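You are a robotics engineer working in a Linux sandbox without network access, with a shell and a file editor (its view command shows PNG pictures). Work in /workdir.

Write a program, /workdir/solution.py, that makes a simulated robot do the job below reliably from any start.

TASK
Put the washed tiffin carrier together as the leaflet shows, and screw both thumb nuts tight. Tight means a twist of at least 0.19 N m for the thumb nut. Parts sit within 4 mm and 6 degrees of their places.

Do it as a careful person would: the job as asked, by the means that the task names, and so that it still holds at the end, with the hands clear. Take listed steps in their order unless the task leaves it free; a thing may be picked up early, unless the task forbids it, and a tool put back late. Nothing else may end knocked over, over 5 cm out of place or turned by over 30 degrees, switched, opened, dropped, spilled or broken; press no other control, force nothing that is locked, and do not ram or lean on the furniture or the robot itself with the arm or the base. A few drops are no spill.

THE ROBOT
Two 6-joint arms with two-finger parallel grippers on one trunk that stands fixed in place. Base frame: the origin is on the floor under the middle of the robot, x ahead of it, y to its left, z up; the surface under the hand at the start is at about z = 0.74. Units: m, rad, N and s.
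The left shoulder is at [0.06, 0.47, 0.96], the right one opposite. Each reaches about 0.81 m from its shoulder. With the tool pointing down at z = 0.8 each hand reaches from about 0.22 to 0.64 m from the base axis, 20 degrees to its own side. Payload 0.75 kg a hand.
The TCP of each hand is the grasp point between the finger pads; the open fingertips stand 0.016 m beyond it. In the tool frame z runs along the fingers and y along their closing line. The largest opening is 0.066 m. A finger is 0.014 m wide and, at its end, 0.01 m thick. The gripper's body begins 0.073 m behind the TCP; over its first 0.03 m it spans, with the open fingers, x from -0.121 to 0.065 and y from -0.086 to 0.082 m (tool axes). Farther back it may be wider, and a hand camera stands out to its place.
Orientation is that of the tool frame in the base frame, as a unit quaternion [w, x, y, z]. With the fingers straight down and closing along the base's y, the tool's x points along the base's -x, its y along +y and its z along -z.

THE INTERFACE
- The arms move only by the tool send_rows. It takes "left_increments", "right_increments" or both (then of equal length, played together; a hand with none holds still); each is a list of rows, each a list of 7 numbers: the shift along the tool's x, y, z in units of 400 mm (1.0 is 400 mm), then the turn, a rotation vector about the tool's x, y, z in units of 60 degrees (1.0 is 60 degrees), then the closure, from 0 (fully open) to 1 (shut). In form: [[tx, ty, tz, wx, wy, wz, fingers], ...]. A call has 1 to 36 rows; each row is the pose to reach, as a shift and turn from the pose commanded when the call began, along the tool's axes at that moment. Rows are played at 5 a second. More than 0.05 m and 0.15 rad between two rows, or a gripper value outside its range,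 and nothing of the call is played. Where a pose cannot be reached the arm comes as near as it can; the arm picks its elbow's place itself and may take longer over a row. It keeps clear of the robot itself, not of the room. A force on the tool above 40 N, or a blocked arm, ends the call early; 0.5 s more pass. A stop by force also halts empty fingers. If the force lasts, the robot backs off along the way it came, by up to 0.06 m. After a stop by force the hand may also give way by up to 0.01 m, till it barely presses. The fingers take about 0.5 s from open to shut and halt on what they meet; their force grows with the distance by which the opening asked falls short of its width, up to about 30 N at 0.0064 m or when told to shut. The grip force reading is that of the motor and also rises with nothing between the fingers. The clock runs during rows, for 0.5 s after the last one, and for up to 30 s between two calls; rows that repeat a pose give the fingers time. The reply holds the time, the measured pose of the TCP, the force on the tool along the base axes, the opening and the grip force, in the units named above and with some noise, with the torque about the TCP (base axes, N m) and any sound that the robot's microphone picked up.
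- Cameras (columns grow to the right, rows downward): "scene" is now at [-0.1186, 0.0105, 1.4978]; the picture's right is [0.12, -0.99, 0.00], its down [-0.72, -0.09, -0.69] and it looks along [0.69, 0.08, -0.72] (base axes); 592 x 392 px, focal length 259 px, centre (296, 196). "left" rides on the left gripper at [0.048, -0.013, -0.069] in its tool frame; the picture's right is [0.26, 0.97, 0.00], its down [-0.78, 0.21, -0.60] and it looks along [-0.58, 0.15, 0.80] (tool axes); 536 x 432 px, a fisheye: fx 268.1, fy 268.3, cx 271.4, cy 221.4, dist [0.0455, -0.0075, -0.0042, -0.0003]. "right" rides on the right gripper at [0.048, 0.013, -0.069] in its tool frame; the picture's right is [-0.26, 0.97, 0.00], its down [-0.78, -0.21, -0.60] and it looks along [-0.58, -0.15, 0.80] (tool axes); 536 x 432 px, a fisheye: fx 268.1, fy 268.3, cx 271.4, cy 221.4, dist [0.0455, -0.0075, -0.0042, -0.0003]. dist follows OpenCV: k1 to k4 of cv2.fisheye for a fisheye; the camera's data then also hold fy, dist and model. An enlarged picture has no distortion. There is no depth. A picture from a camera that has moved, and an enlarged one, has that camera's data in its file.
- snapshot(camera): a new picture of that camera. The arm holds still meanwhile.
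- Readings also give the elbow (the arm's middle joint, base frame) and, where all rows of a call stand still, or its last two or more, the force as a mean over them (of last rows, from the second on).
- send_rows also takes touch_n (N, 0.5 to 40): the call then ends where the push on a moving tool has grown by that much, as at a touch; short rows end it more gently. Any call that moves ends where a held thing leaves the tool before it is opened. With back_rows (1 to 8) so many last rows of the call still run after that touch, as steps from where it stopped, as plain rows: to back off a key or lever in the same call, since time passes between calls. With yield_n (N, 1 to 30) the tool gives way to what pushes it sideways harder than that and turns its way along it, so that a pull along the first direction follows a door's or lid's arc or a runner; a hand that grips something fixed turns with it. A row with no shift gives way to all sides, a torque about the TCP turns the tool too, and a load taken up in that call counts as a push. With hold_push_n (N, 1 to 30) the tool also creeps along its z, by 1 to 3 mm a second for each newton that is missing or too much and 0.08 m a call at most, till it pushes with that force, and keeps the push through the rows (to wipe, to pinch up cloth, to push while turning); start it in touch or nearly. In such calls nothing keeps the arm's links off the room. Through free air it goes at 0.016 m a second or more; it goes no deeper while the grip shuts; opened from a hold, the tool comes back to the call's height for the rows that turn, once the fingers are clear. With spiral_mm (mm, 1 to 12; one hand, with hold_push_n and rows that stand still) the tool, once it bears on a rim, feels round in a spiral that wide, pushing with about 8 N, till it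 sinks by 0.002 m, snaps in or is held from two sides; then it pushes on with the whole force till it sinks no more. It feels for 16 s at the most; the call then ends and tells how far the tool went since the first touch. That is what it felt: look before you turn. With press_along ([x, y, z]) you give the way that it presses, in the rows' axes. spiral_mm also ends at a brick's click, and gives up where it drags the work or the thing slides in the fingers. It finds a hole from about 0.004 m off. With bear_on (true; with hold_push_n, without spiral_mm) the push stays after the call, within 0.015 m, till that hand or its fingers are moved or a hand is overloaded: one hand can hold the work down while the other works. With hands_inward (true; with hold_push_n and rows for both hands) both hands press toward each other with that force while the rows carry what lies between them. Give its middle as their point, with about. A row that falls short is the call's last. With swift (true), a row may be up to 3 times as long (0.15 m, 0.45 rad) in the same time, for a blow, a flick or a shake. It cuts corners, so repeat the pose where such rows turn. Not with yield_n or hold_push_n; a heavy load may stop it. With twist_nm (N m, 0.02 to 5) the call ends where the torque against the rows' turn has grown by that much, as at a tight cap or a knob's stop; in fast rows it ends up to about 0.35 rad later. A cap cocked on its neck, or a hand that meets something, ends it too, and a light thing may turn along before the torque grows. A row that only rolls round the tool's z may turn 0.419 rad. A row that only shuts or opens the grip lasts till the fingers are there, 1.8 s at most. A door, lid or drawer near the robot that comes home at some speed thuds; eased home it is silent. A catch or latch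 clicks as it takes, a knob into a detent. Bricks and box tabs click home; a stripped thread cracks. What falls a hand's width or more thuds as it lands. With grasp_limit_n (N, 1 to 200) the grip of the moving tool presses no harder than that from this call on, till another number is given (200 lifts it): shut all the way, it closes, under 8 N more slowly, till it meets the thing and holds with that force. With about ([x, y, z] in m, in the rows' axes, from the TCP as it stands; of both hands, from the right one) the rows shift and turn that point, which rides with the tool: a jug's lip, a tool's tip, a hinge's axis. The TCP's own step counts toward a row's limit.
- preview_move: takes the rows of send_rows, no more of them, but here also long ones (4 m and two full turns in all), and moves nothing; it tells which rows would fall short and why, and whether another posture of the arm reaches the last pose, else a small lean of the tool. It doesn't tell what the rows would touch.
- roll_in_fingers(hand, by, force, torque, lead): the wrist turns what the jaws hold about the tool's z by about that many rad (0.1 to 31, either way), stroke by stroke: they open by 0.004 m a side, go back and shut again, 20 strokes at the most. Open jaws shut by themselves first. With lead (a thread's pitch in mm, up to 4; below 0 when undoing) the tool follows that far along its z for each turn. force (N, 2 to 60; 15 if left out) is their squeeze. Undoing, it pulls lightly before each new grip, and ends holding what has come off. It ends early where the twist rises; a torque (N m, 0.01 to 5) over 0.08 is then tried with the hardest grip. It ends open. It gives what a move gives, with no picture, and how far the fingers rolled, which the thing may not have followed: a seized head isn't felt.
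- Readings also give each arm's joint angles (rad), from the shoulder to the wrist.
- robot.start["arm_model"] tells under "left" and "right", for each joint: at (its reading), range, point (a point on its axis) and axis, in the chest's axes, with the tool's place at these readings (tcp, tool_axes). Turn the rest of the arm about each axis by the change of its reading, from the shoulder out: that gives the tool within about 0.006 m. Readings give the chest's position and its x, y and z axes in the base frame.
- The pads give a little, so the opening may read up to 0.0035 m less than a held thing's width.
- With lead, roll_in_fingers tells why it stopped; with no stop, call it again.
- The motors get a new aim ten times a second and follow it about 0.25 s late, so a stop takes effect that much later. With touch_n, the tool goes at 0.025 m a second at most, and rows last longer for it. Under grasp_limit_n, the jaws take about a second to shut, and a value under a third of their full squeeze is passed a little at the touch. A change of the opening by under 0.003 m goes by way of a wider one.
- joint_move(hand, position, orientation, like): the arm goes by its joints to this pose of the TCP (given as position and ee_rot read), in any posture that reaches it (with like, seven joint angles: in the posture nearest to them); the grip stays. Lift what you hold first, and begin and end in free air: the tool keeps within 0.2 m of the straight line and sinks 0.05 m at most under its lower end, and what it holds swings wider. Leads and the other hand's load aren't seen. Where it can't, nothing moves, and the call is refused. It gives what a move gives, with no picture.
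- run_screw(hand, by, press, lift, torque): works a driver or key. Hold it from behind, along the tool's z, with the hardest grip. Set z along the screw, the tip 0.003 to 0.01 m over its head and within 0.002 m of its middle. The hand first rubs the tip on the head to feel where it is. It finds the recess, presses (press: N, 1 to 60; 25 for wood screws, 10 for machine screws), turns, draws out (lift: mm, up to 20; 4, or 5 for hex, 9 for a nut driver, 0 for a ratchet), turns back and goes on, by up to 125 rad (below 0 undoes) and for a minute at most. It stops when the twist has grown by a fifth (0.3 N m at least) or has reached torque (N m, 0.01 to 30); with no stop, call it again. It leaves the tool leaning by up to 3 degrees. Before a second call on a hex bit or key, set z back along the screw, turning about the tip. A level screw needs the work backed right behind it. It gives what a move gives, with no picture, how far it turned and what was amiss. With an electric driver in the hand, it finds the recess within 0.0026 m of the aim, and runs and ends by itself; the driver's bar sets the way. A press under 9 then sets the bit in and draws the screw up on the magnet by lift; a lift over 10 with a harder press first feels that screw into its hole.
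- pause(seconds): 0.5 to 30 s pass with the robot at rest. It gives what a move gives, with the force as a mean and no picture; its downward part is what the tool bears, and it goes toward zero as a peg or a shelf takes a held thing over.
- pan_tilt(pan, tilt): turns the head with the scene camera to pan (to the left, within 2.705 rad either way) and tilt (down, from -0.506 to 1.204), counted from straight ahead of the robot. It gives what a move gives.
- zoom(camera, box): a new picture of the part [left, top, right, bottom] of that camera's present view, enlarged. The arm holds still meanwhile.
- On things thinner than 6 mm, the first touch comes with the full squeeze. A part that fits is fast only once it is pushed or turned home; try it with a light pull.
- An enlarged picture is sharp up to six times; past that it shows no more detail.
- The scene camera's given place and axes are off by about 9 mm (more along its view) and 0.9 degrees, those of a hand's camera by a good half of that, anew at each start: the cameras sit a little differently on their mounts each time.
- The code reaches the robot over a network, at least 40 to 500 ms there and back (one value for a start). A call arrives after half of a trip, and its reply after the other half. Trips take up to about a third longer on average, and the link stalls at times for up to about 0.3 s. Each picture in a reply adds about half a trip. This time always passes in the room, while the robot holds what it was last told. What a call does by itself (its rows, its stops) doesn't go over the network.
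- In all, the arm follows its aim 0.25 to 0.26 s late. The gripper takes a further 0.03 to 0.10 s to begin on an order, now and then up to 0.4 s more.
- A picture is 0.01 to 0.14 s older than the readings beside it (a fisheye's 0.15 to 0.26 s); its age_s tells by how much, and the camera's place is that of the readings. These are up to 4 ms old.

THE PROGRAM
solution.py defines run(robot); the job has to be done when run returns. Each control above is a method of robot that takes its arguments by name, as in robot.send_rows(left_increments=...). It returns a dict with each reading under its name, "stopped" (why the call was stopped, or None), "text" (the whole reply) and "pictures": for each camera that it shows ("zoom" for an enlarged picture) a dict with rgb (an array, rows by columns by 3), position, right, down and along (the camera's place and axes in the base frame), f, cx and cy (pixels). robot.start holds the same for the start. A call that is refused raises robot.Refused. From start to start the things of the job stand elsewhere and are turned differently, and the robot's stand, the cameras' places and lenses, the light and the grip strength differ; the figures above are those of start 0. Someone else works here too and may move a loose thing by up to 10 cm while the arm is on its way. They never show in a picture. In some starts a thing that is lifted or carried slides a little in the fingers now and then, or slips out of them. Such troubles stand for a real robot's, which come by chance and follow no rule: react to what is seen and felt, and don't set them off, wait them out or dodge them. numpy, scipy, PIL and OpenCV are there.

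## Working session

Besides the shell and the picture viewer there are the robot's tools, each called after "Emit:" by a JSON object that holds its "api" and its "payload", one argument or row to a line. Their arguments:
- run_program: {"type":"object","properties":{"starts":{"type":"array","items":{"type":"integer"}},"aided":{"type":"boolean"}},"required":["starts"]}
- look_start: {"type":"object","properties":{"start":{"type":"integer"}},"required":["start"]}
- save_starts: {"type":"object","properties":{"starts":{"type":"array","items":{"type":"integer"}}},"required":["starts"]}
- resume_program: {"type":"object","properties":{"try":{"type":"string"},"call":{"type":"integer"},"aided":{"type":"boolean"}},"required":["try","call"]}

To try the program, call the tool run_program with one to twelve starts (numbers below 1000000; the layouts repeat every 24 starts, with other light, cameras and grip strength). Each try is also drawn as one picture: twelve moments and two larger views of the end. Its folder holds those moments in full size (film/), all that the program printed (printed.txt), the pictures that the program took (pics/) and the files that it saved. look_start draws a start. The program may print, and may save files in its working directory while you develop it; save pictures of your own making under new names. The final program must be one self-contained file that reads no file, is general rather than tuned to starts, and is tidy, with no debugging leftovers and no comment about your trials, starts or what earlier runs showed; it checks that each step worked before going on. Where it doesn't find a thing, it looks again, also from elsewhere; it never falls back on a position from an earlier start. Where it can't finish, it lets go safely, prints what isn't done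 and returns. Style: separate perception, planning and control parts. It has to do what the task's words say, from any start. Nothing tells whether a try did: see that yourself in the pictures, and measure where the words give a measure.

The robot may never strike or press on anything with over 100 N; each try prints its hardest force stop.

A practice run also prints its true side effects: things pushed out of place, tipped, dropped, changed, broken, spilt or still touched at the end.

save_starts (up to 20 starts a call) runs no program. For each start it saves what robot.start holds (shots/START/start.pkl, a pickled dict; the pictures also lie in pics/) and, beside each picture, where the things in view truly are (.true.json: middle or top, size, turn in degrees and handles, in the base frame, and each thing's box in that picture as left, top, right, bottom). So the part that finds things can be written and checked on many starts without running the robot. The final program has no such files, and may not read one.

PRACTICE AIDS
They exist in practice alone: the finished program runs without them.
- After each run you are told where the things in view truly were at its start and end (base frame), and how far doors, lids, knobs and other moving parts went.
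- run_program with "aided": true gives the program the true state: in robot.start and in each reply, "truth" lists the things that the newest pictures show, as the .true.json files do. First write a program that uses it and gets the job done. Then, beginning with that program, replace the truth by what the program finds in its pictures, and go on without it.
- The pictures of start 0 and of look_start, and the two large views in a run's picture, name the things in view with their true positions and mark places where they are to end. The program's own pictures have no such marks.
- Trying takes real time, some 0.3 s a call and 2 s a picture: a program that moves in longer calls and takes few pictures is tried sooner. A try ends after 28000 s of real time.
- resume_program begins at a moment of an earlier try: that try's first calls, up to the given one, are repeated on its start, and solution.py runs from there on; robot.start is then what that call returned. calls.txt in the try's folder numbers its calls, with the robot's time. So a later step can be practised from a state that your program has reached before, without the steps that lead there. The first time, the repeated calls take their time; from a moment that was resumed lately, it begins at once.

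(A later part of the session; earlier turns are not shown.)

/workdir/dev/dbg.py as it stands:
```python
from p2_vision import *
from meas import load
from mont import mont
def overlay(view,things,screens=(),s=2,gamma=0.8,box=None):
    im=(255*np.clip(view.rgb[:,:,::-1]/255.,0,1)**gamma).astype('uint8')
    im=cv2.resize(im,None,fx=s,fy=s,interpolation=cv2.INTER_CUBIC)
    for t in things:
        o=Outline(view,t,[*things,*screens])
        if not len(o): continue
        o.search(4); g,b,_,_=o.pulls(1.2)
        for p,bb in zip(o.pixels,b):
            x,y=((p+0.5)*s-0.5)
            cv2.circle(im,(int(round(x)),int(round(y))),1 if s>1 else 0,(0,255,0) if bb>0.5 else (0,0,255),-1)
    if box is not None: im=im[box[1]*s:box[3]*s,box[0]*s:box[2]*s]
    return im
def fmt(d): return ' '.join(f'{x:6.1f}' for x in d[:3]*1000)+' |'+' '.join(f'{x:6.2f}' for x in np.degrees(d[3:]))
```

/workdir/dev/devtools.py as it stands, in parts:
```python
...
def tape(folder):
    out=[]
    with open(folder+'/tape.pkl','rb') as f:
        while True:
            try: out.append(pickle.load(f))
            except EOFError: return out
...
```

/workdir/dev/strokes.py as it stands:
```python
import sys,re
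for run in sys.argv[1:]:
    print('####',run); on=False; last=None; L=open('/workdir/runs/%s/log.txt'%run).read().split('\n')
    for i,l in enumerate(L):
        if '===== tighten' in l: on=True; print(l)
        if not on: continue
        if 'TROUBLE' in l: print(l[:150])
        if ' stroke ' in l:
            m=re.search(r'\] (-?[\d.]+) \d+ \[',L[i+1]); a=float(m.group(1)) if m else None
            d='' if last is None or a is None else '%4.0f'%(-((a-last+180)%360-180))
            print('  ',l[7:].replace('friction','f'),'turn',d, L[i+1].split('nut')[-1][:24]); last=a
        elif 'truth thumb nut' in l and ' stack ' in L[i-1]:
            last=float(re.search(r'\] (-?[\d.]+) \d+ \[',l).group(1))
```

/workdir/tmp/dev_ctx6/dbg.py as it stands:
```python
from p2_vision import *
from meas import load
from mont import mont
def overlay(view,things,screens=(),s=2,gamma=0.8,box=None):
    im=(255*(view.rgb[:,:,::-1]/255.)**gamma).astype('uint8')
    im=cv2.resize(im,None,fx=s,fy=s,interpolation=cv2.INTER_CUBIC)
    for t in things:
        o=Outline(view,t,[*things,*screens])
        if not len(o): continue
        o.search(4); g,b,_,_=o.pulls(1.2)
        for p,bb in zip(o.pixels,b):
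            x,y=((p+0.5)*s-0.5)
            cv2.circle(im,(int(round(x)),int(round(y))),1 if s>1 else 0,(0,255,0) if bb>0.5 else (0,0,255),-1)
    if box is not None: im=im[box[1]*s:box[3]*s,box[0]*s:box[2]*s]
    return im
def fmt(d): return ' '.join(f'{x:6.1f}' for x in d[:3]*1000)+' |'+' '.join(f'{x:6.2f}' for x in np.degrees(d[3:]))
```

```bash
cd /workdir/dev; cat > tr2.py <<'EOF'
import sys,pickle,numpy as np
import devtools as D
run=sys.argv[1]; lo,hi=int(sys.argv[2]),int(sys.argv[3])
T=D.tape('/workdir/runs/'+run); last=None
print([t for t in T[hi][2]['truth'] if 'nut' in t['name']][:1])
for i in range(lo,hi+1):
    n,a,r=T[i]
    row=[]
    for t in r.get('truth') or []:
        if any(k in t['name'] for k in('frame','tin','handle','nut')) and 'leaflet' not in t['name']:
            z=t['centre'][2]; row.append('%s %d,%d,%d[%d %d]t%d'%(t['name'].split()[-1][:3],*[round(v*1000) for v in t['centre'][:2]],round(z*1000)%100,round(t['foot_top_z'][0]*1000)%100,round(t['foot_top_z'][1]*1000)%100,t['tilt']))
    s=' | '.join(row)
    if s!=last and n=='send_rows': print(i,s); last=s
EOF
python tr2.py 031_start25 430 560 | cut -c1-230 | awk 'NR<3 || NR%3==0'
```

```text
[{'name': 'thumb nut', 'centre': [0.396, 0.058, 0.929], 'size': [0.026, 0.026, 0.017], 'yaw': 52.0, 'tilt': 0, 'foot_top_z': [0.92, 0.937]}]
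431 fra 389,-15,41[50 31]t0 | tin 390,-14,83[56 11]t0 | tin 391,-14,33[6 61]t0 | tin 390,-14,83[56 11]t0 | lid 391,-13,21[5 37]t0 | han 388,-14,51[15 87]t0 | nut 392,59,29[20 37]t0 | nut 385,-89,28[20 37]t0
434 fra 389,-15,41[50 31]t0 | tin 390,-14,83[56 11]t0 | tin 390,-14,33[6 61]t0 | tin 390,-14,83[56 11]t0 | lid 391,-13,21[5 37]t0 | han 388,-14,51[15 87]t0 | nut 392,59,29[20 37]t0 | nut 385,-89,28[20 37]t0
441 fra 389,-15,41[50 31]t0 | tin 390,-14,83[56 11]t0 | tin 391,-14,33[6 61]t0 | tin 391,-14,83[56 11]t0 | lid 391,-13,21[5 37]t0 | han 388,-13,51[15 87]t0 | nut 392,59,28[20 37]t0 | nut 386,-89,28[20 37]t0
444 fra 389,-15,41[50 31]t0 | tin 390,-14,83[56 11]t0 | tin 391,-14,33[6 61]t0 | tin 390,-14,83[56 11]t0 | lid 391,-13,21[5 37]t0 | han 389,-14,51[15 87]t0 | nut 392,59,28[20 37]t0 | nut 385,-89,28[20 37]t0
447 fra 389,-15,41[50 31]t0 | tin 390,-14,83[56 11]t0 | tin 391,-15,33[6 61]t0 | tin 390,-14,83[56 11]t0 | lid 391,-13,21[5 37]t0 | han 388,-14,51[15 87]t0 | nut 393,59,28[20 37]t0 | nut 386,-89,28[20 37]t0
450 fra 389,-15,41[50 31]t0 | tin 390,-14,83[56 11]t0 | tin 391,-15,33[6 61]t0 | tin 390,-14,83[56 11]t0 | lid 391,-13,21[5 37]t0 | han 389,-14,51[15 87]t0 | nut 393,59,29[20 37]t0 | nut 385,-89,28[19 36]t0
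453 fra 389,-15,41[50 32]t0 | tin 390,-14,84[56 11]t0 | tin 390,-15,34[6 61]t0 | tin 390,-15,84[56 11]t0 | lid 390,-14,21[5 37]t0 | han 388,-14,51[15 87]t0 | nut 393,59,29[20 37]t0 | nut 385,-89,28[19 36]t0
456 fra 389,-15,41[50 31]t0 | tin 390,-14,84[56 11]t0 | tin 390,-15,34[6 61]t0 | tin 390,-15,84[56 11]t0 | lid 390,-14,21[5 37]t0 | han 388,-14,51[15 87]t0 | nut 393,59,29[20 37]t0 | nut 385,-89,28[19 36]t0
459 fra 389,-15,41[50 31]t0 | tin 390,-14,83[56 11]t0 | tin 390,-15,33[6 61]t0 | tin 390,-15,83[56 11]t0 | lid 391,-14,21[5 37]t0 | han 388,-14,51[15 87]t0 | nut 392,59,29[20 37]t0 | nut 386,-89,27[19 36]t0
468 fra 389,-15,41[50 31]t0 | tin 390,-14,83[56 11]t0 | tin 390,-15,33[6 61]t0 | tin 390,-15,83[56 11]t0 | lid 391,-14,21[5 37]t0 | han 388,-14,51[15 87]t0 | nut 392,59,29[20 37]t0 | nut 385,-89,27[19 36]t0
471 fra 389,-15,41[50 32]t0 | tin 390,-14,84[56 11]t0 | tin 390,-15,34[6 61]t0 | tin 390,-15,84[56 11]t0 | lid 390,-14,21[5 37]t0 | han 388,-15,51[15 87]t0 | nut 393,59,29[20 37]t0 | nut 385,-89,27[19 36]t0
474 fra 389,-15,41[50 31]t0 | tin 390,-14,83[56 11]t0 | tin 390,-15,33[6 61]t0 | tin 390,-15,83[56 11]t0 | lid 391,-14,21[5 37]t0 | han 388,-15,51[14 88]t0 | nut 393,59,28[20 37]t0 | nut 385,-89,27[19 36]t0
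477 fra 389,-15,41[50 31]t0 | tin 391,-14,83[56 11]t0 | tin 390,-15,33[6 61]t0 | tin 390,-15,83[56 11]t0 | lid 391,-14,21[5 37]t0 | han 388,-16,51[14 88]t1 | nut 393,59,29[20 37]t0 | nut 385,-89,27[18 35]t0
480 fra 389,-15,41[50 31]t0 | tin 391,-15,84[56 11]t0 | tin 390,-16,34[6 61]t0 | tin 390,-15,84[56 11]t0 | lid 391,-15,21[5 37]t0 | han 389,-16,51[14 88]t1 | nut 393,59,29[20 37]t0 | nut 385,-89,27[18 35]t0
485 fra 389,-15,41[50 31]t0 | tin 390,-15,83[56 11]t0 | tin 390,-16,33[6 61]t0 | tin 390,-16,83[56 11]t0 | lid 391,-15,21[5 37]t0 | han 389,-17,51[14 88]t1 | nut 393,59,29[20 37]t0 | nut 385,-89,27[18 35]t0
497 fra 389,-15,41[50 31]t0 | tin 391,-15,83[56 11]t0 | tin 391,-16,33[6 61]t0 | tin 391,-16,83[56 11]t0 | lid 391,-15,21[5 37]t0 | han 389,-17,51[14 88]t1 | nut 393,59,28[20 37]t0 | nut 385,-89,27[18 35]t0
502 fra 389,-15,41[50 32]t0 | tin 391,-15,83[56 11]t0 | tin 390,-16,33[5 61]t0 | tin 390,-16,83[55 11]t0 | lid 391,-15,21[4 37]t0 | han 388,-17,51[13 88]t1 | nut 393,59,29[20 37]t0 | nut 384,-89,26[18 35]t0
505 fra 389,-15,41[50 32]t0 | tin 390,-15,84[56 11]t0 | tin 390,-16,34[6 61]t0 | tin 390,-16,84[56 11]t0 | lid 391,-15,21[5 37]t0 | han 388,-17,51[14 88]t1 | nut 393,59,28[20 37]t0 | nut 384,-89,27[18 35]t0
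508 fra 389,-15,41[50 31]t0 | tin 391,-15,83[56 11]t0 | tin 390,-16,33[5 61]t0 | tin 390,-16,83[55 11]t0 | lid 391,-15,21[4 37]t0 | han 389,-17,51[13 88]t1 | nut 393,59,29[20 37]t0 | nut 384,-89,26[18 35]t0
513 fra 389,-15,41[50 31]t0 | tin 390,-15,83[55 11]t0 | tin 390,-16,33[5 61]t0 | tin 390,-16,83[55 11]t0 | lid 391,-15,21[4 37]t0 | han 389,-17,51[13 88]t1 | nut 393,59,29[20 37]t0 | nut 384,-89,26[18 35]t0
530 fra 389,-15,41[50 31]t0 | tin 390,-15,84[56 11]t0 | tin 390,-16,33[6 61]t0 | tin 390,-16,83[56 11]t0 | lid 391,-17,21[5 37]t0 | han 389,-16,51[14 88]t1 | nut 393,58,29[20 37]t0 | nut 385,-89,27[18 36]t1
537 fra 389,-15,41[50 31]t0 | tin 390,-15,84[56 11]t0 | tin 390,-16,34[6 61]t0 | tin 390,-16,84[56 11]t0 | lid 391,-17,21[5 38]t0 | han 389,-16,51[14 88]t1 | nut 393,58,29[20 37]t0 | nut 385,-89,27[18 36]t1
541 fra 389,-15,41[50 31]t0 | tin 390,-15,84[56 12]t0 | tin 390,-16,34[6 62]t0 | tin 390,-16,84[56 12]t0 | lid 391,-18,21[5 38]t0 | han 389,-16,51[14 88]t1 | nut 393,58,29[20 37]t0 | nut 385,-89,27[18 36]t1
544 fra 389,-15,41[50 31]t0 | tin 391,-15,84[56 11]t0 | tin 391,-16,33[6 61]t0 | tin 391,-16,83[56 11]t0 | lid 391,-17,21[5 38]t0 | han 389,-16,51[14 88]t1 | nut 394,58,29[20 37]t0 | nut 385,-89,27[18 36]t1
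547 fra 391,-15,41[50 31]t0 | tin 392,-14,84[56 11]t0 | tin 392,-15,34[6 61]t0 | tin 392,-15,84[56 11]t0 | lid 392,-17,21[5 38]t0 | han 390,-16,51[14 88]t1 | nut 397,59,29[20 37]t0 | nut 384,-88,27[18 36]t1
550 fra 391,-14,41[50 31]t0 | tin 392,-14,84[56 12]t0 | tin 392,-15,34[6 62]t0 | tin 392,-15,84[56 12]t0 | lid 392,-17,21[4 38]t0 | han 390,-16,51[14 88]t1 | nut 397,59,29[20 37]t0 | nut 384,-88,27[18 36]t1
553 fra 392,-16,41[50 31]t0 | tin 393,-15,84[56 11]t0 | tin 393,-16,34[6 61]t0 | tin 393,-17,84[56 11]t0 | lid 393,-18,21[5 38]t0 | han 392,-17,51[14 88]t1 | nut 396,58,29[20 37]t0 | nut 387,-90,27[18 36]t1
```

```bash
cd /workdir/dev; python tr2.py 031_start37 455 600 | cut -c1-230 | awk 'NR%3==0' | cut -d'|' -f1,4-; python strokes.py 031_start37 | tail -20;  python strokes.py 031_start31 031_start54 031_start35 | cut -c1-100
```

```text
457 fra 380,-1,41[50 31]t0 | tin 381,-1,83[56 11]t0 | lid 381,0,21[5 37]t0 | han 379,0,51[15 87]t0 | nut 389,72,29[20 37]t0 | nut 371,-75,27[19 36]t0
469 fra 380,-1,41[50 31]t0 | tin 380,-2,84[56 11]t0 | lid 381,-1,21[5 37]t0 | han 379,0,51[15 88]t0 | nut 389,72,29[20 37]t0 | nut 370,-75,27[19 36]t0
474 fra 380,-2,41[50 31]t0 | tin 380,-2,84[56 11]t0 | lid 381,-1,21[5 38]t0 | han 379,-1,51[15 88]t1 | nut 389,72,29[20 37]t0 | nut 370,-75,27[19 36]t0
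477 fra 379,-2,41[50 32]t0 | tin 380,-2,84[56 12]t0 | lid 381,-1,21[5 38]t0 | han 379,-1,51[15 88]t0 | nut 389,72,29[20 37]t0 | nut 369,-75,27[19 36]t0
480 fra 379,-2,41[50 32]t0 | tin 380,-2,84[56 11]t0 | lid 380,-1,21[5 38]t0 | han 379,-1,51[15 88]t1 | nut 389,72,29[20 37]t0 | nut 368,-75,27[19 36]t0
484 fra 379,-2,41[50 31]t0 | tin 380,-2,84[56 12]t0 | lid 380,-1,21[5 38]t0 | han 379,-1,51[14 88]t1 | nut 389,72,29[20 37]t0 | nut 368,-75,27[19 36]t0
507 fra 379,-2,41[50 31]t0 | tin 380,-2,84[56 12]t0 | lid 380,-1,21[5 38]t0 | han 378,-1,51[14 88]t1 | nut 389,72,29[20 37]t0 | nut 368,-75,27[19 36]t0
516 fra 378,-1,41[50 32]t0 | tin 379,-2,84[56 12]t0 | lid 379,-1,21[5 38]t0 | han 378,-1,51[14 88]t1 | nut 388,72,29[20 37]t0 | nut 368,-74,27[19 36]t0
520 fra 379,-1,41[50 31]t0 | tin 379,-2,84[56 12]t0 | lid 380,-1,21[5 38]t0 | han 378,-1,51[14 88]t0 | nut 389,72,28[20 37]t0 | nut 368,-74,27[19 36]t0
523 fra 378,0,41[50 31]t0 | tin 379,-1,84[56 12]t0 | lid 380,0,21[5 38]t0 | han 378,0,51[15 88]t0 | nut 389,73,28[20 37]t0 | nut 368,-74,27[19 36]t0
526 fra 378,0,41[50 31]t0 | tin 379,-1,84[56 12]t0 | lid 380,0,21[5 38]t0 | han 378,0,51[15 88]t0 | nut 389,73,28[20 37]t0 | nut 367,-74,27[19 36]t0
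530 fra 378,0,41[50 31]t0 | tin 379,-1,84[56 11]t0 | lid 380,0,21[5 37]t0 | han 378,0,51[15 87]t0 | nut 389,73,28[19 36]t0 | nut 367,-74,27[19 36]t0
534 fra 378,0,41[50 31]t0 | tin 379,-1,84[56 11]t0 | lid 380,0,21[5 37]t0 | han 378,0,51[15 87]t0 | nut 389,73,28[19 36]t0 | nut 367,-73,27[19 36]t0
540 fra 378,0,41[50 31]t0 | tin 379,0,83[56 11]t0 | lid 380,0,21[5 37]t0 | han 378,1,51[15 87]t0 | nut 389,73,28[19 36]t0 | nut 367,-73,27[19 36]t0
543 fra 378,0,41[50 31]t0 | tin 379,0,83[56 11]t0 | lid 380,1,21[5 37]t0 | han 378,1,51[15 87]t0 | nut 389,73,28[19 36]t0 | nut 367,-73,27[19 36]t0
546 fra 378,0,41[50 31]t0 | tin 379,0,83[56 11]t0 | lid 380,1,21[5 37]t0 | han 378,1,51[15 87]t0 | nut 389,73,27[19 36]t0 | nut 367,-73,27[19 36]t0
575 fra 378,0,41[50 31]t0 | tin 379,0,83[56 11]t0 | lid 380,1,21[5 37]t0 | han 378,1,51[15 87]t0 | nut 390,73,27[19 36]t0 | nut 367,-73,27[19 36]t0
586 fra 379,0,41[50 31]t0 | tin 380,0,83[56 11]t0 | lid 380,1,21[5 37]t0 | han 379,1,51[15 87]t0 | nut 392,73,27[19 36]t0 | nut 365,-73,27[19 36]t0
590 fra 378,1,41[50 32]t0 | tin 379,0,83[56 11]t0 | lid 380,1,21[5 37]t0 | han 378,1,51[15 87]t0 | nut 391,73,28[19 36]t0 | nut 365,-72,27[19 36]t0
   #471 stroke 1 of 8 f 0.06 [0.06 0.04 0.08] turn   44  [0.37, -0.075, 0.927] -
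   #474 stroke 2 of 8 f 0.06 [0.07 0.13 0.09] turn   37  [0.37, -0.075, 0.927] -
   #477 stroke 3 of 8 f 0.06 [0.23 0.11 0.33] turn   23  [0.369, -0.075, 0.927] 
   #480 stroke 4 of 8 f 0.06 [0.3  0.39 0.1 ] turn   10  [0.368, -0.075, 0.927] 
   #483 stroke 5 of 8 f 0.06 [0.1  0.39 0.15] turn    3  [0.368, -0.075, 0.927] 
1030.7 #492 ===== tighten
   #516 stroke 0 of 7 f 0.07 [ 0.04  0.04 -0.01] turn   51  [0.388, 0.072, 0.929] 1
   #519 stroke 1 of 7 f 0.07 [0.02 0.01 0.  ] turn   52  [0.389, 0.072, 0.928] 5
   #522 stroke 2 of 7 f 0.07 [0.01 0.07 0.02] turn   50  [0.389, 0.073, 0.928] 4
   #525 stroke 3 of 7 f 0.07 [0.07 0.03 0.06] turn   51  [0.389, 0.073, 0.928] -
   #528 stroke 4 of 7 f 0.07 [0.05 0.08 0.08] turn   51  [0.389, 0.073, 0.928] -
   #531 stroke 5 of 7 f 0.07 [0.1  0.1  0.12] turn   48  [0.389, 0.073, 0.928] -
   #534 stroke 6 of 7 f 0.07 [0.12 0.14 0.21] turn   50  [0.389, 0.073, 0.928] 1
   #544 stroke 0 of 7 f 0.06 [0.17 0.18 0.23] turn   50  [0.389, 0.073, 0.928] 1
   #547 stroke 1 of 7 f 0.06 [0.21 0.23 0.23] turn   40  [0.389, 0.073, 0.927] 7
1131.7 #556 TROUBLE the nut did not come tight on the handle
1145.8 #561 ===== tighten
   #584 stroke 0 of 7 f 0.05 [0.24 0.21 0.21] turn   31  [0.39, 0.073, 0.927] 42
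   #587 stroke 1 of 7 f 0.05 [0.23 0.38 0.18] turn    8  [0.391, 0.073, 0.927] 3
   #590 stroke 2 of 7 f 0.05 [0.2  0.34 0.21] turn   -0  [0.391, 0.073, 0.928] 3
#### 031_start31
1003.5 #456 ===== tighten
   #479 stroke 0 of 8 f 0.06 [0.02 0.02 0.04] turn   44  [0.363, -0.057, 0.928] 
   #482 stroke 1 of 8 f 0.06 [0.06 0.04 0.04] turn   45  [0.363, -0.057, 0.928] 
   #485 stroke 2 of 8 f 0.06 [0.01 0.02 0.02] turn   44  [0.362, -0.057, 0.928] 
   #488 stroke 3 of 8 f 0.06 [0.04 0.04 0.06] turn   45  [0.362, -0.057, 0.928] 
   #491 stroke 4 of 8 f 0.06 [0.05 0.02 0.02] turn   44  [0.362, -0.057, 0.928] 
   #494 stroke 5 of 8 f 0.06 [0.06 0.04 0.03] turn   45  [0.362, -0.057, 0.928] 
   #497 stroke 6 of 8 f 0.06 [0.05 0.01 0.04] turn   44  [0.362, -0.057, 0.928] 
   #500 stroke 7 of 8 f 0.06 [0.06 0.04 0.04] turn   45  [0.362, -0.057, 0.927] 
   #511 stroke 0 of 9 f 0.06 [0.04 0.09 0.05] turn   40  [0.362, -0.057, 0.927] 
   #514 stroke 1 of 9 f 0.06 [0.05 0.04 0.07] turn   39  [0.362, -0.057, 0.927] 
   #517 stroke 2 of 9 f 0.06 [0.05 0.02 0.  ] turn   39  [0.362, -0.057, 0.927] 
   #520 stroke 3 of 9 f 0.06 [0.03 0.06 0.06] turn   41  [0.362, -0.057, 0.927] 
   #523 stroke 4 of 9 f 0.06 [0.03 0.09 0.07] turn   39  [0.361, -0.057, 0.927] 
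   #526 stroke 5 of 9 f 0.06 [0.06 0.07 0.08] turn   39  [0.362, -0.057, 0.927] 
   #529 stroke 6 of 9 f 0.06 [0.13 0.05 0.06] turn   40  [0.362, -0.057, 0.927] 
   #532 stroke 7 of 9 f 0.06 [0.08 0.1  0.07] turn   39  [0.362, -0.057, 0.927] 
   #535 stroke 8 of 9 f 0.06 [0.1  0.08 0.09] turn   39  [0.362, -0.057, 0.927] 
   #546 stroke 0 of 9 f 0.08 [0.06 0.06 0.04] turn   40  [0.362, -0.057, 0.926] 
   #549 stroke 1 of 9 f 0.08 [0.07 0.06 0.09] turn   39  [0.361, -0.057, 0.926] 
   #552 stroke 2 of 9 f 0.08 [0.11 0.05 0.08] turn   39  [0.361, -0.057, 0.926] 
   #555 stroke 3 of 9 f 0.08 [0.08 0.09 0.25] turn   33  [0.361, -0.057, 0.926] 
   #557 stroke 4 of 9 f 0.08 [0.26 0.45] turn    1  [0.361, -0.057, 0.926] 
1185.9 #566 ===== tighten
   #588 stroke 0 of 7 f 0.07 [0.42] turn    2  [0.391, 0.088, 0.929] 1
#### 031_start54
 951.2 #449 ===== tighten
   #474 stroke 0 of 7 f 0.08 [ 0.02 -0.01 -0.04] turn   51  [0.43, 0.074, 0.928] -3
   #477 stroke 1 of 7 f 0.08 [-0.    0.   -0.02] turn   50  [0.43, 0.074, 0.928] -8
   #480 stroke 2 of 7 f 0.08 [-0.    0.    0.03] turn   51  [0.429, 0.074, 0.928] -
   #483 stroke 3 of 7 f 0.08 [ 0.05  0.01 -0.02] turn   52  [0.43, 0.074, 0.928] 16
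   #486 stroke 4 of 7 f 0.08 [-0.01  0.03  0.04] turn   50  [0.43, 0.074, 0.928] 11
   #489 stroke 5 of 7 f 0.08 [-0.01 -0.02  0.06] turn   51  [0.43, 0.074, 0.928] 68
   #492 stroke 6 of 7 f 0.08 [-0.01  0.01  0.01] turn   51  [0.428, 0.074, 0.928] 1
   #503 stroke 0 of 7 f 0.05 [0.07 0.04 0.05] turn   51  [0.429, 0.074, 0.928] -
   #506 stroke 1 of 7 f 0.05 [0.04 0.02 0.02] turn   50  [0.429, 0.075, 0.927] -
   #509 stroke 2 of 7 f 0.05 [0.06 0.15 0.2 ] turn   50  [0.428, 0.075, 0.927] -
   #512 stroke 3 of 7 f 0.05 [0.11 0.3  0.41] turn   28  [0.43, 0.075, 0.927] -1
   #515 stroke 4 of 7 f 0.05 [0.31 0.28 0.34] turn    4  [0.43, 0.075, 0.927] -1
1073.4 #524 ===== tighten
   #549 stroke 0 of 8 f 0.05 [0.02 0.06 0.08] turn   46  [0.405, -0.071, 0.928] 
   #552 stroke 1 of 8 f 0.05 [0.05 0.04 0.09] turn   44  [0.405, -0.071, 0.928] 
   #555 stroke 2 of 8 f 0.05 [0.06 0.07 0.08] turn   45  [0.404, -0.072, 0.928] 
   #558 stroke 3 of 8 f 0.05 [0.09 0.05 0.08] turn   45  [0.404, -0.072, 0.928] 
   #561 stroke 4 of 8 f 0.05 [0.08 0.18 0.13] turn   44  [0.403, -0.072, 0.928] 
   #564 stroke 5 of 8 f 0.05 [0.09 0.12 0.06] turn   40  [0.404, -0.072, 0.928] 
   #567 stroke 6 of 8 f 0.05 [0.17 0.14 0.21] turn   44  [0.403, -0.072, 0.928] 
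   #570 stroke 7 of 8 f 0.05 [0.06 0.16 0.16] turn   41  [0.403, -0.072, 0.928] 
1161.4 #579 TROUBLE the nut did not come tight on the handle
1175.2 #584 ===== tighten
   #608 stroke 0 of 8 f 0.07 [0.05 0.02 0.03] turn   43  [0.402, -0.071, 0.927] 
   #611 stroke 1 of 8 f 0.07 [0.03 0.09 0.17] turn   29  [0.401, -0.069, 0.927] 
   #614 stroke 2 of 8 f 0.07 [0.2  0.32 0.22] turn   -0  [0.4, -0.068, 0.927] 15
1232.5 #616 TROUBLE the right arm was stopped: stopped in row 2 (right hand): the held thing left th
1252.8 #626 ===== tighten
   #656 stroke 0 of 8 f 0.06 [0.21 0.43] turn    1  [0.406, -0.068, 0.927] 
#### 031_start35
1083.1 #505 ===== tighten
   #529 stroke 0 of 7 f 0.09 [0.02 0.02 0.02] turn   51  [0.372, 0.066, 0.928] -
   #532 stroke 1 of 7 f 0.09 [-0.   -0.04  0.01] turn   51  [0.372, 0.066, 0.928] -
   #535 stroke 2 of 7 f 0.09 [ 0.01 -0.   -0.01] turn   50  [0.373, 0.066, 0.928] -
   #538 stroke 3 of 7 f 0.09 [ 0.    0.01 -0.02] turn   51  [0.373, 0.066, 0.928] 1
   #541 stroke 4 of 7 f 0.09 [-0.02 -0.01 -0.01] turn   51  [0.373, 0.066, 0.928] 8
   #544 stroke 5 of 7 f 0.09 [0.05 0.04 0.03] turn   51  [0.373, 0.066, 0.928] 3
   #547 stroke 6 of 7 f 0.09 [ 0.01 -0.03  0.01] turn   50  [0.373, 0.067, 0.928] -
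   #558 stroke 0 of 7 f 0.08 [-0.    0.    0.03] turn   52  [0.373, 0.067, 0.927] -
   #561 stroke 1 of 7 f 0.08 [0.05 0.02 0.07] turn   50  [0.373, 0.067, 0.927] -
   #564 stroke 2 of 7 f 0.08 [0.04 0.2  0.35] turn   41  [0.374, 0.067, 0.927] -
   #567 stroke 3 of 7 f 0.08 [0.19 0.33 0.33] turn    5  [0.378, 0.067, 0.927] -
   #570 stroke 4 of 7 f 0.08 [0.18 0.32 0.24] turn    2  [0.378, 0.067, 0.927] -
1205.7 #579 ===== tighten
   #604 stroke 0 of 8 f 0.05 [0.01 0.05 0.01] turn   44  [0.357, -0.08, 0.928] -
   #607 stroke 1 of 8 f 0.05 [ 0.03  0.06 -0.  ] turn   45  [0.357, -0.08, 0.928] -
   #610 stroke 2 of 8 f 0.05 [0.03 0.02 0.07] turn   46  [0.357, -0.08, 0.928] -
   #613 stroke 3 of 8 f 0.05 [0.03 0.07 0.08] turn   44  [0.357, -0.08, 0.928] 1
   #616 stroke 4 of 8 f 0.05 [0.1  0.05 0.05] turn   45  [0.357, -0.08, 0.928] 1
   #619 stroke 5 of 8 f 0.05 [0.07 0.09 0.07] turn   43  [0.356, -0.08, 0.928] 7
   #622 stroke 6 of 8 f 0.05 [0.12 0.14 0.16] turn   45  [0.356, -0.08, 0.928] 2
   #625 stroke 7 of 8 f 0.05 [0.18 0.17 0.2 ] turn   42  [0.356, -0.08, 0.928] -
   #636 stroke 0 of 8 f 0.05 [0.21 0.23 0.22] turn   29  [0.355, -0.08, 0.927] -
1310.1 #645 TROUBLE the nut did not come tight on the handle
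1323.9 #650 ===== tighten
   #674 stroke 0 of 8 f 0.06 [ 0.05 -0.01  0.13] turn   41  [0.354, -0.078, 0.927] 
   #677 stroke 1 of 8 f 0.06 [0.3  0.24 0.34] turn   15  [0.352, -0.078, 0.927] 
   #680 stroke 2 of 8 f 0.06 [0.31 0.28 0.32] turn   -0  [0.352, -0.077, 0.927] 
   #683 stroke 3 of 8 f 0.06 [0.3  0.25 0.29] turn   -0  [0.352, -0.077, 0.927] 
```

```bash
cd /workdir/dev; cat > turns.py <<'EOF'
import sys,numpy as np, devtools as D
for run in sys.argv[1:]:
    T=D.tape('/workdir/runs/'+run); st={}
    for i,(n,a,r) in enumerate(T):
        tr=r.get('truth') or []
        fr=[t for t in tr if t['name']=='carrier frame']
        if not fr: continue
        fr=fr[0]
        for t in tr:
            if t['name']=='thumb nut' and 0.92<t['centre'][2]<0.9345 and np.hypot(*(np.array(t['centre'][:2])-fr['centre'][:2]))<0.08:
                side='L' if t['centre'][1]>fr['centre'][1] else 'R'; yaw=t['yaw']-fr['yaw']
                s=st.setdefault(side,dict(yaw=yaw,total=0,marks=[],z=None))
                d=-((yaw-s['yaw']+330)%360-330); s['total']+=d; s['yaw']=yaw
                z=(round(t['centre'][2]*1000)+round(t['foot_top_z'][0]*1000)+8.5)/2
                if z!=s['z']: s['marks'].append((i,z-900,round(s['total']/360,2))); s['z']=z
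    for k,s in st.items(): print(run,k,'total %.2f'%(s['total']/360),' '.join('%d:%.2f@%.2f'%m for m in s['marks'] if m[1]<28.3)[:230])
EOF
python turns.py 031_start{25,31,48,37,54,35}
```

```text
031_start25 L total 4.83 353:28.25@4.79 376:28.25@4.79 385:28.25@4.79 439:28.25@4.79 446:28.25@4.79 469:28.25@4.79 474:28.25@4.79 478:28.25@4.79 497:28.25@4.79 504:28.25@4.79 509:28.25@4.79
031_start25 R total 7.15 409:28.25@4.82 450:27.75@5.39 451:28.25@5.44 452:27.75@5.49 459:27.25@5.82 477:26.75@6.34 488:26.25@6.81 496:26.75@6.86 499:26.25@6.99 505:26.75@7.17 506:26.25@7.17 514:26.75@7.17
031_start31 L total 4.79 412:28.25@4.78 414:28.25@4.79 420:28.25@4.79 422:28.25@4.79 440:28.25@4.78 449:28.25@4.79 519:28.25@4.78 535:28.25@4.78
031_start31 R total 7.24 449:28.25@4.84 487:27.75@5.30 500:27.25@5.83 522:26.75@6.34 536:26.25@6.82 561:26.75@7.24
031_start48 R total 6.09 304:28.25@4.81 389:28.25@4.81 419:28.25@4.81 422:28.25@4.81 425:28.25@4.81 431:28.25@4.81 434:28.25@4.81 448:28.25@4.81 451:28.25@4.81 454:28.25@4.81 474:28.25@4.81 497:27.75@5.29 498:28.25@5.34 500:27.75@5.42 522:27.25@5.98
031_start48 L total 6.24 388:28.25@4.81 406:28.25@4.81 417:28.25@4.90 427:27.75@5.37 445:27.25@5.84
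031_start37 L total 6.14 517:28.25@4.99 527:27.75@5.46 546:27.25@5.99 590:27.75@6.14 591:27.25@6.14
031_start37 R total 6.27 406:28.25@4.84 445:27.75@5.33 457:27.25@5.83
031_start54 R total 6.00 355:28.25@4.85 390:28.25@4.85 549:28.25@4.96 558:27.75@5.33 559:28.25@5.37 562:27.75@5.49 608:27.25@5.92 615:27.75@6.00 621:27.25@6.00
031_start54 L total 6.25 473:28.25@4.85 484:27.75@5.37 504:27.25@5.93 616:25.75@6.25 618:26.25@6.25 619:26.75@6.25 621:27.25@6.25
031_start35 R total 6.05 338:28.25@4.85 614:27.75@5.37 636:27.25@5.89
031_start35 L total 6.24 498:28.25@4.84 537:27.75@5.36 548:27.25@5.83 556:27.75@5.88 557:27.25@5.92
```

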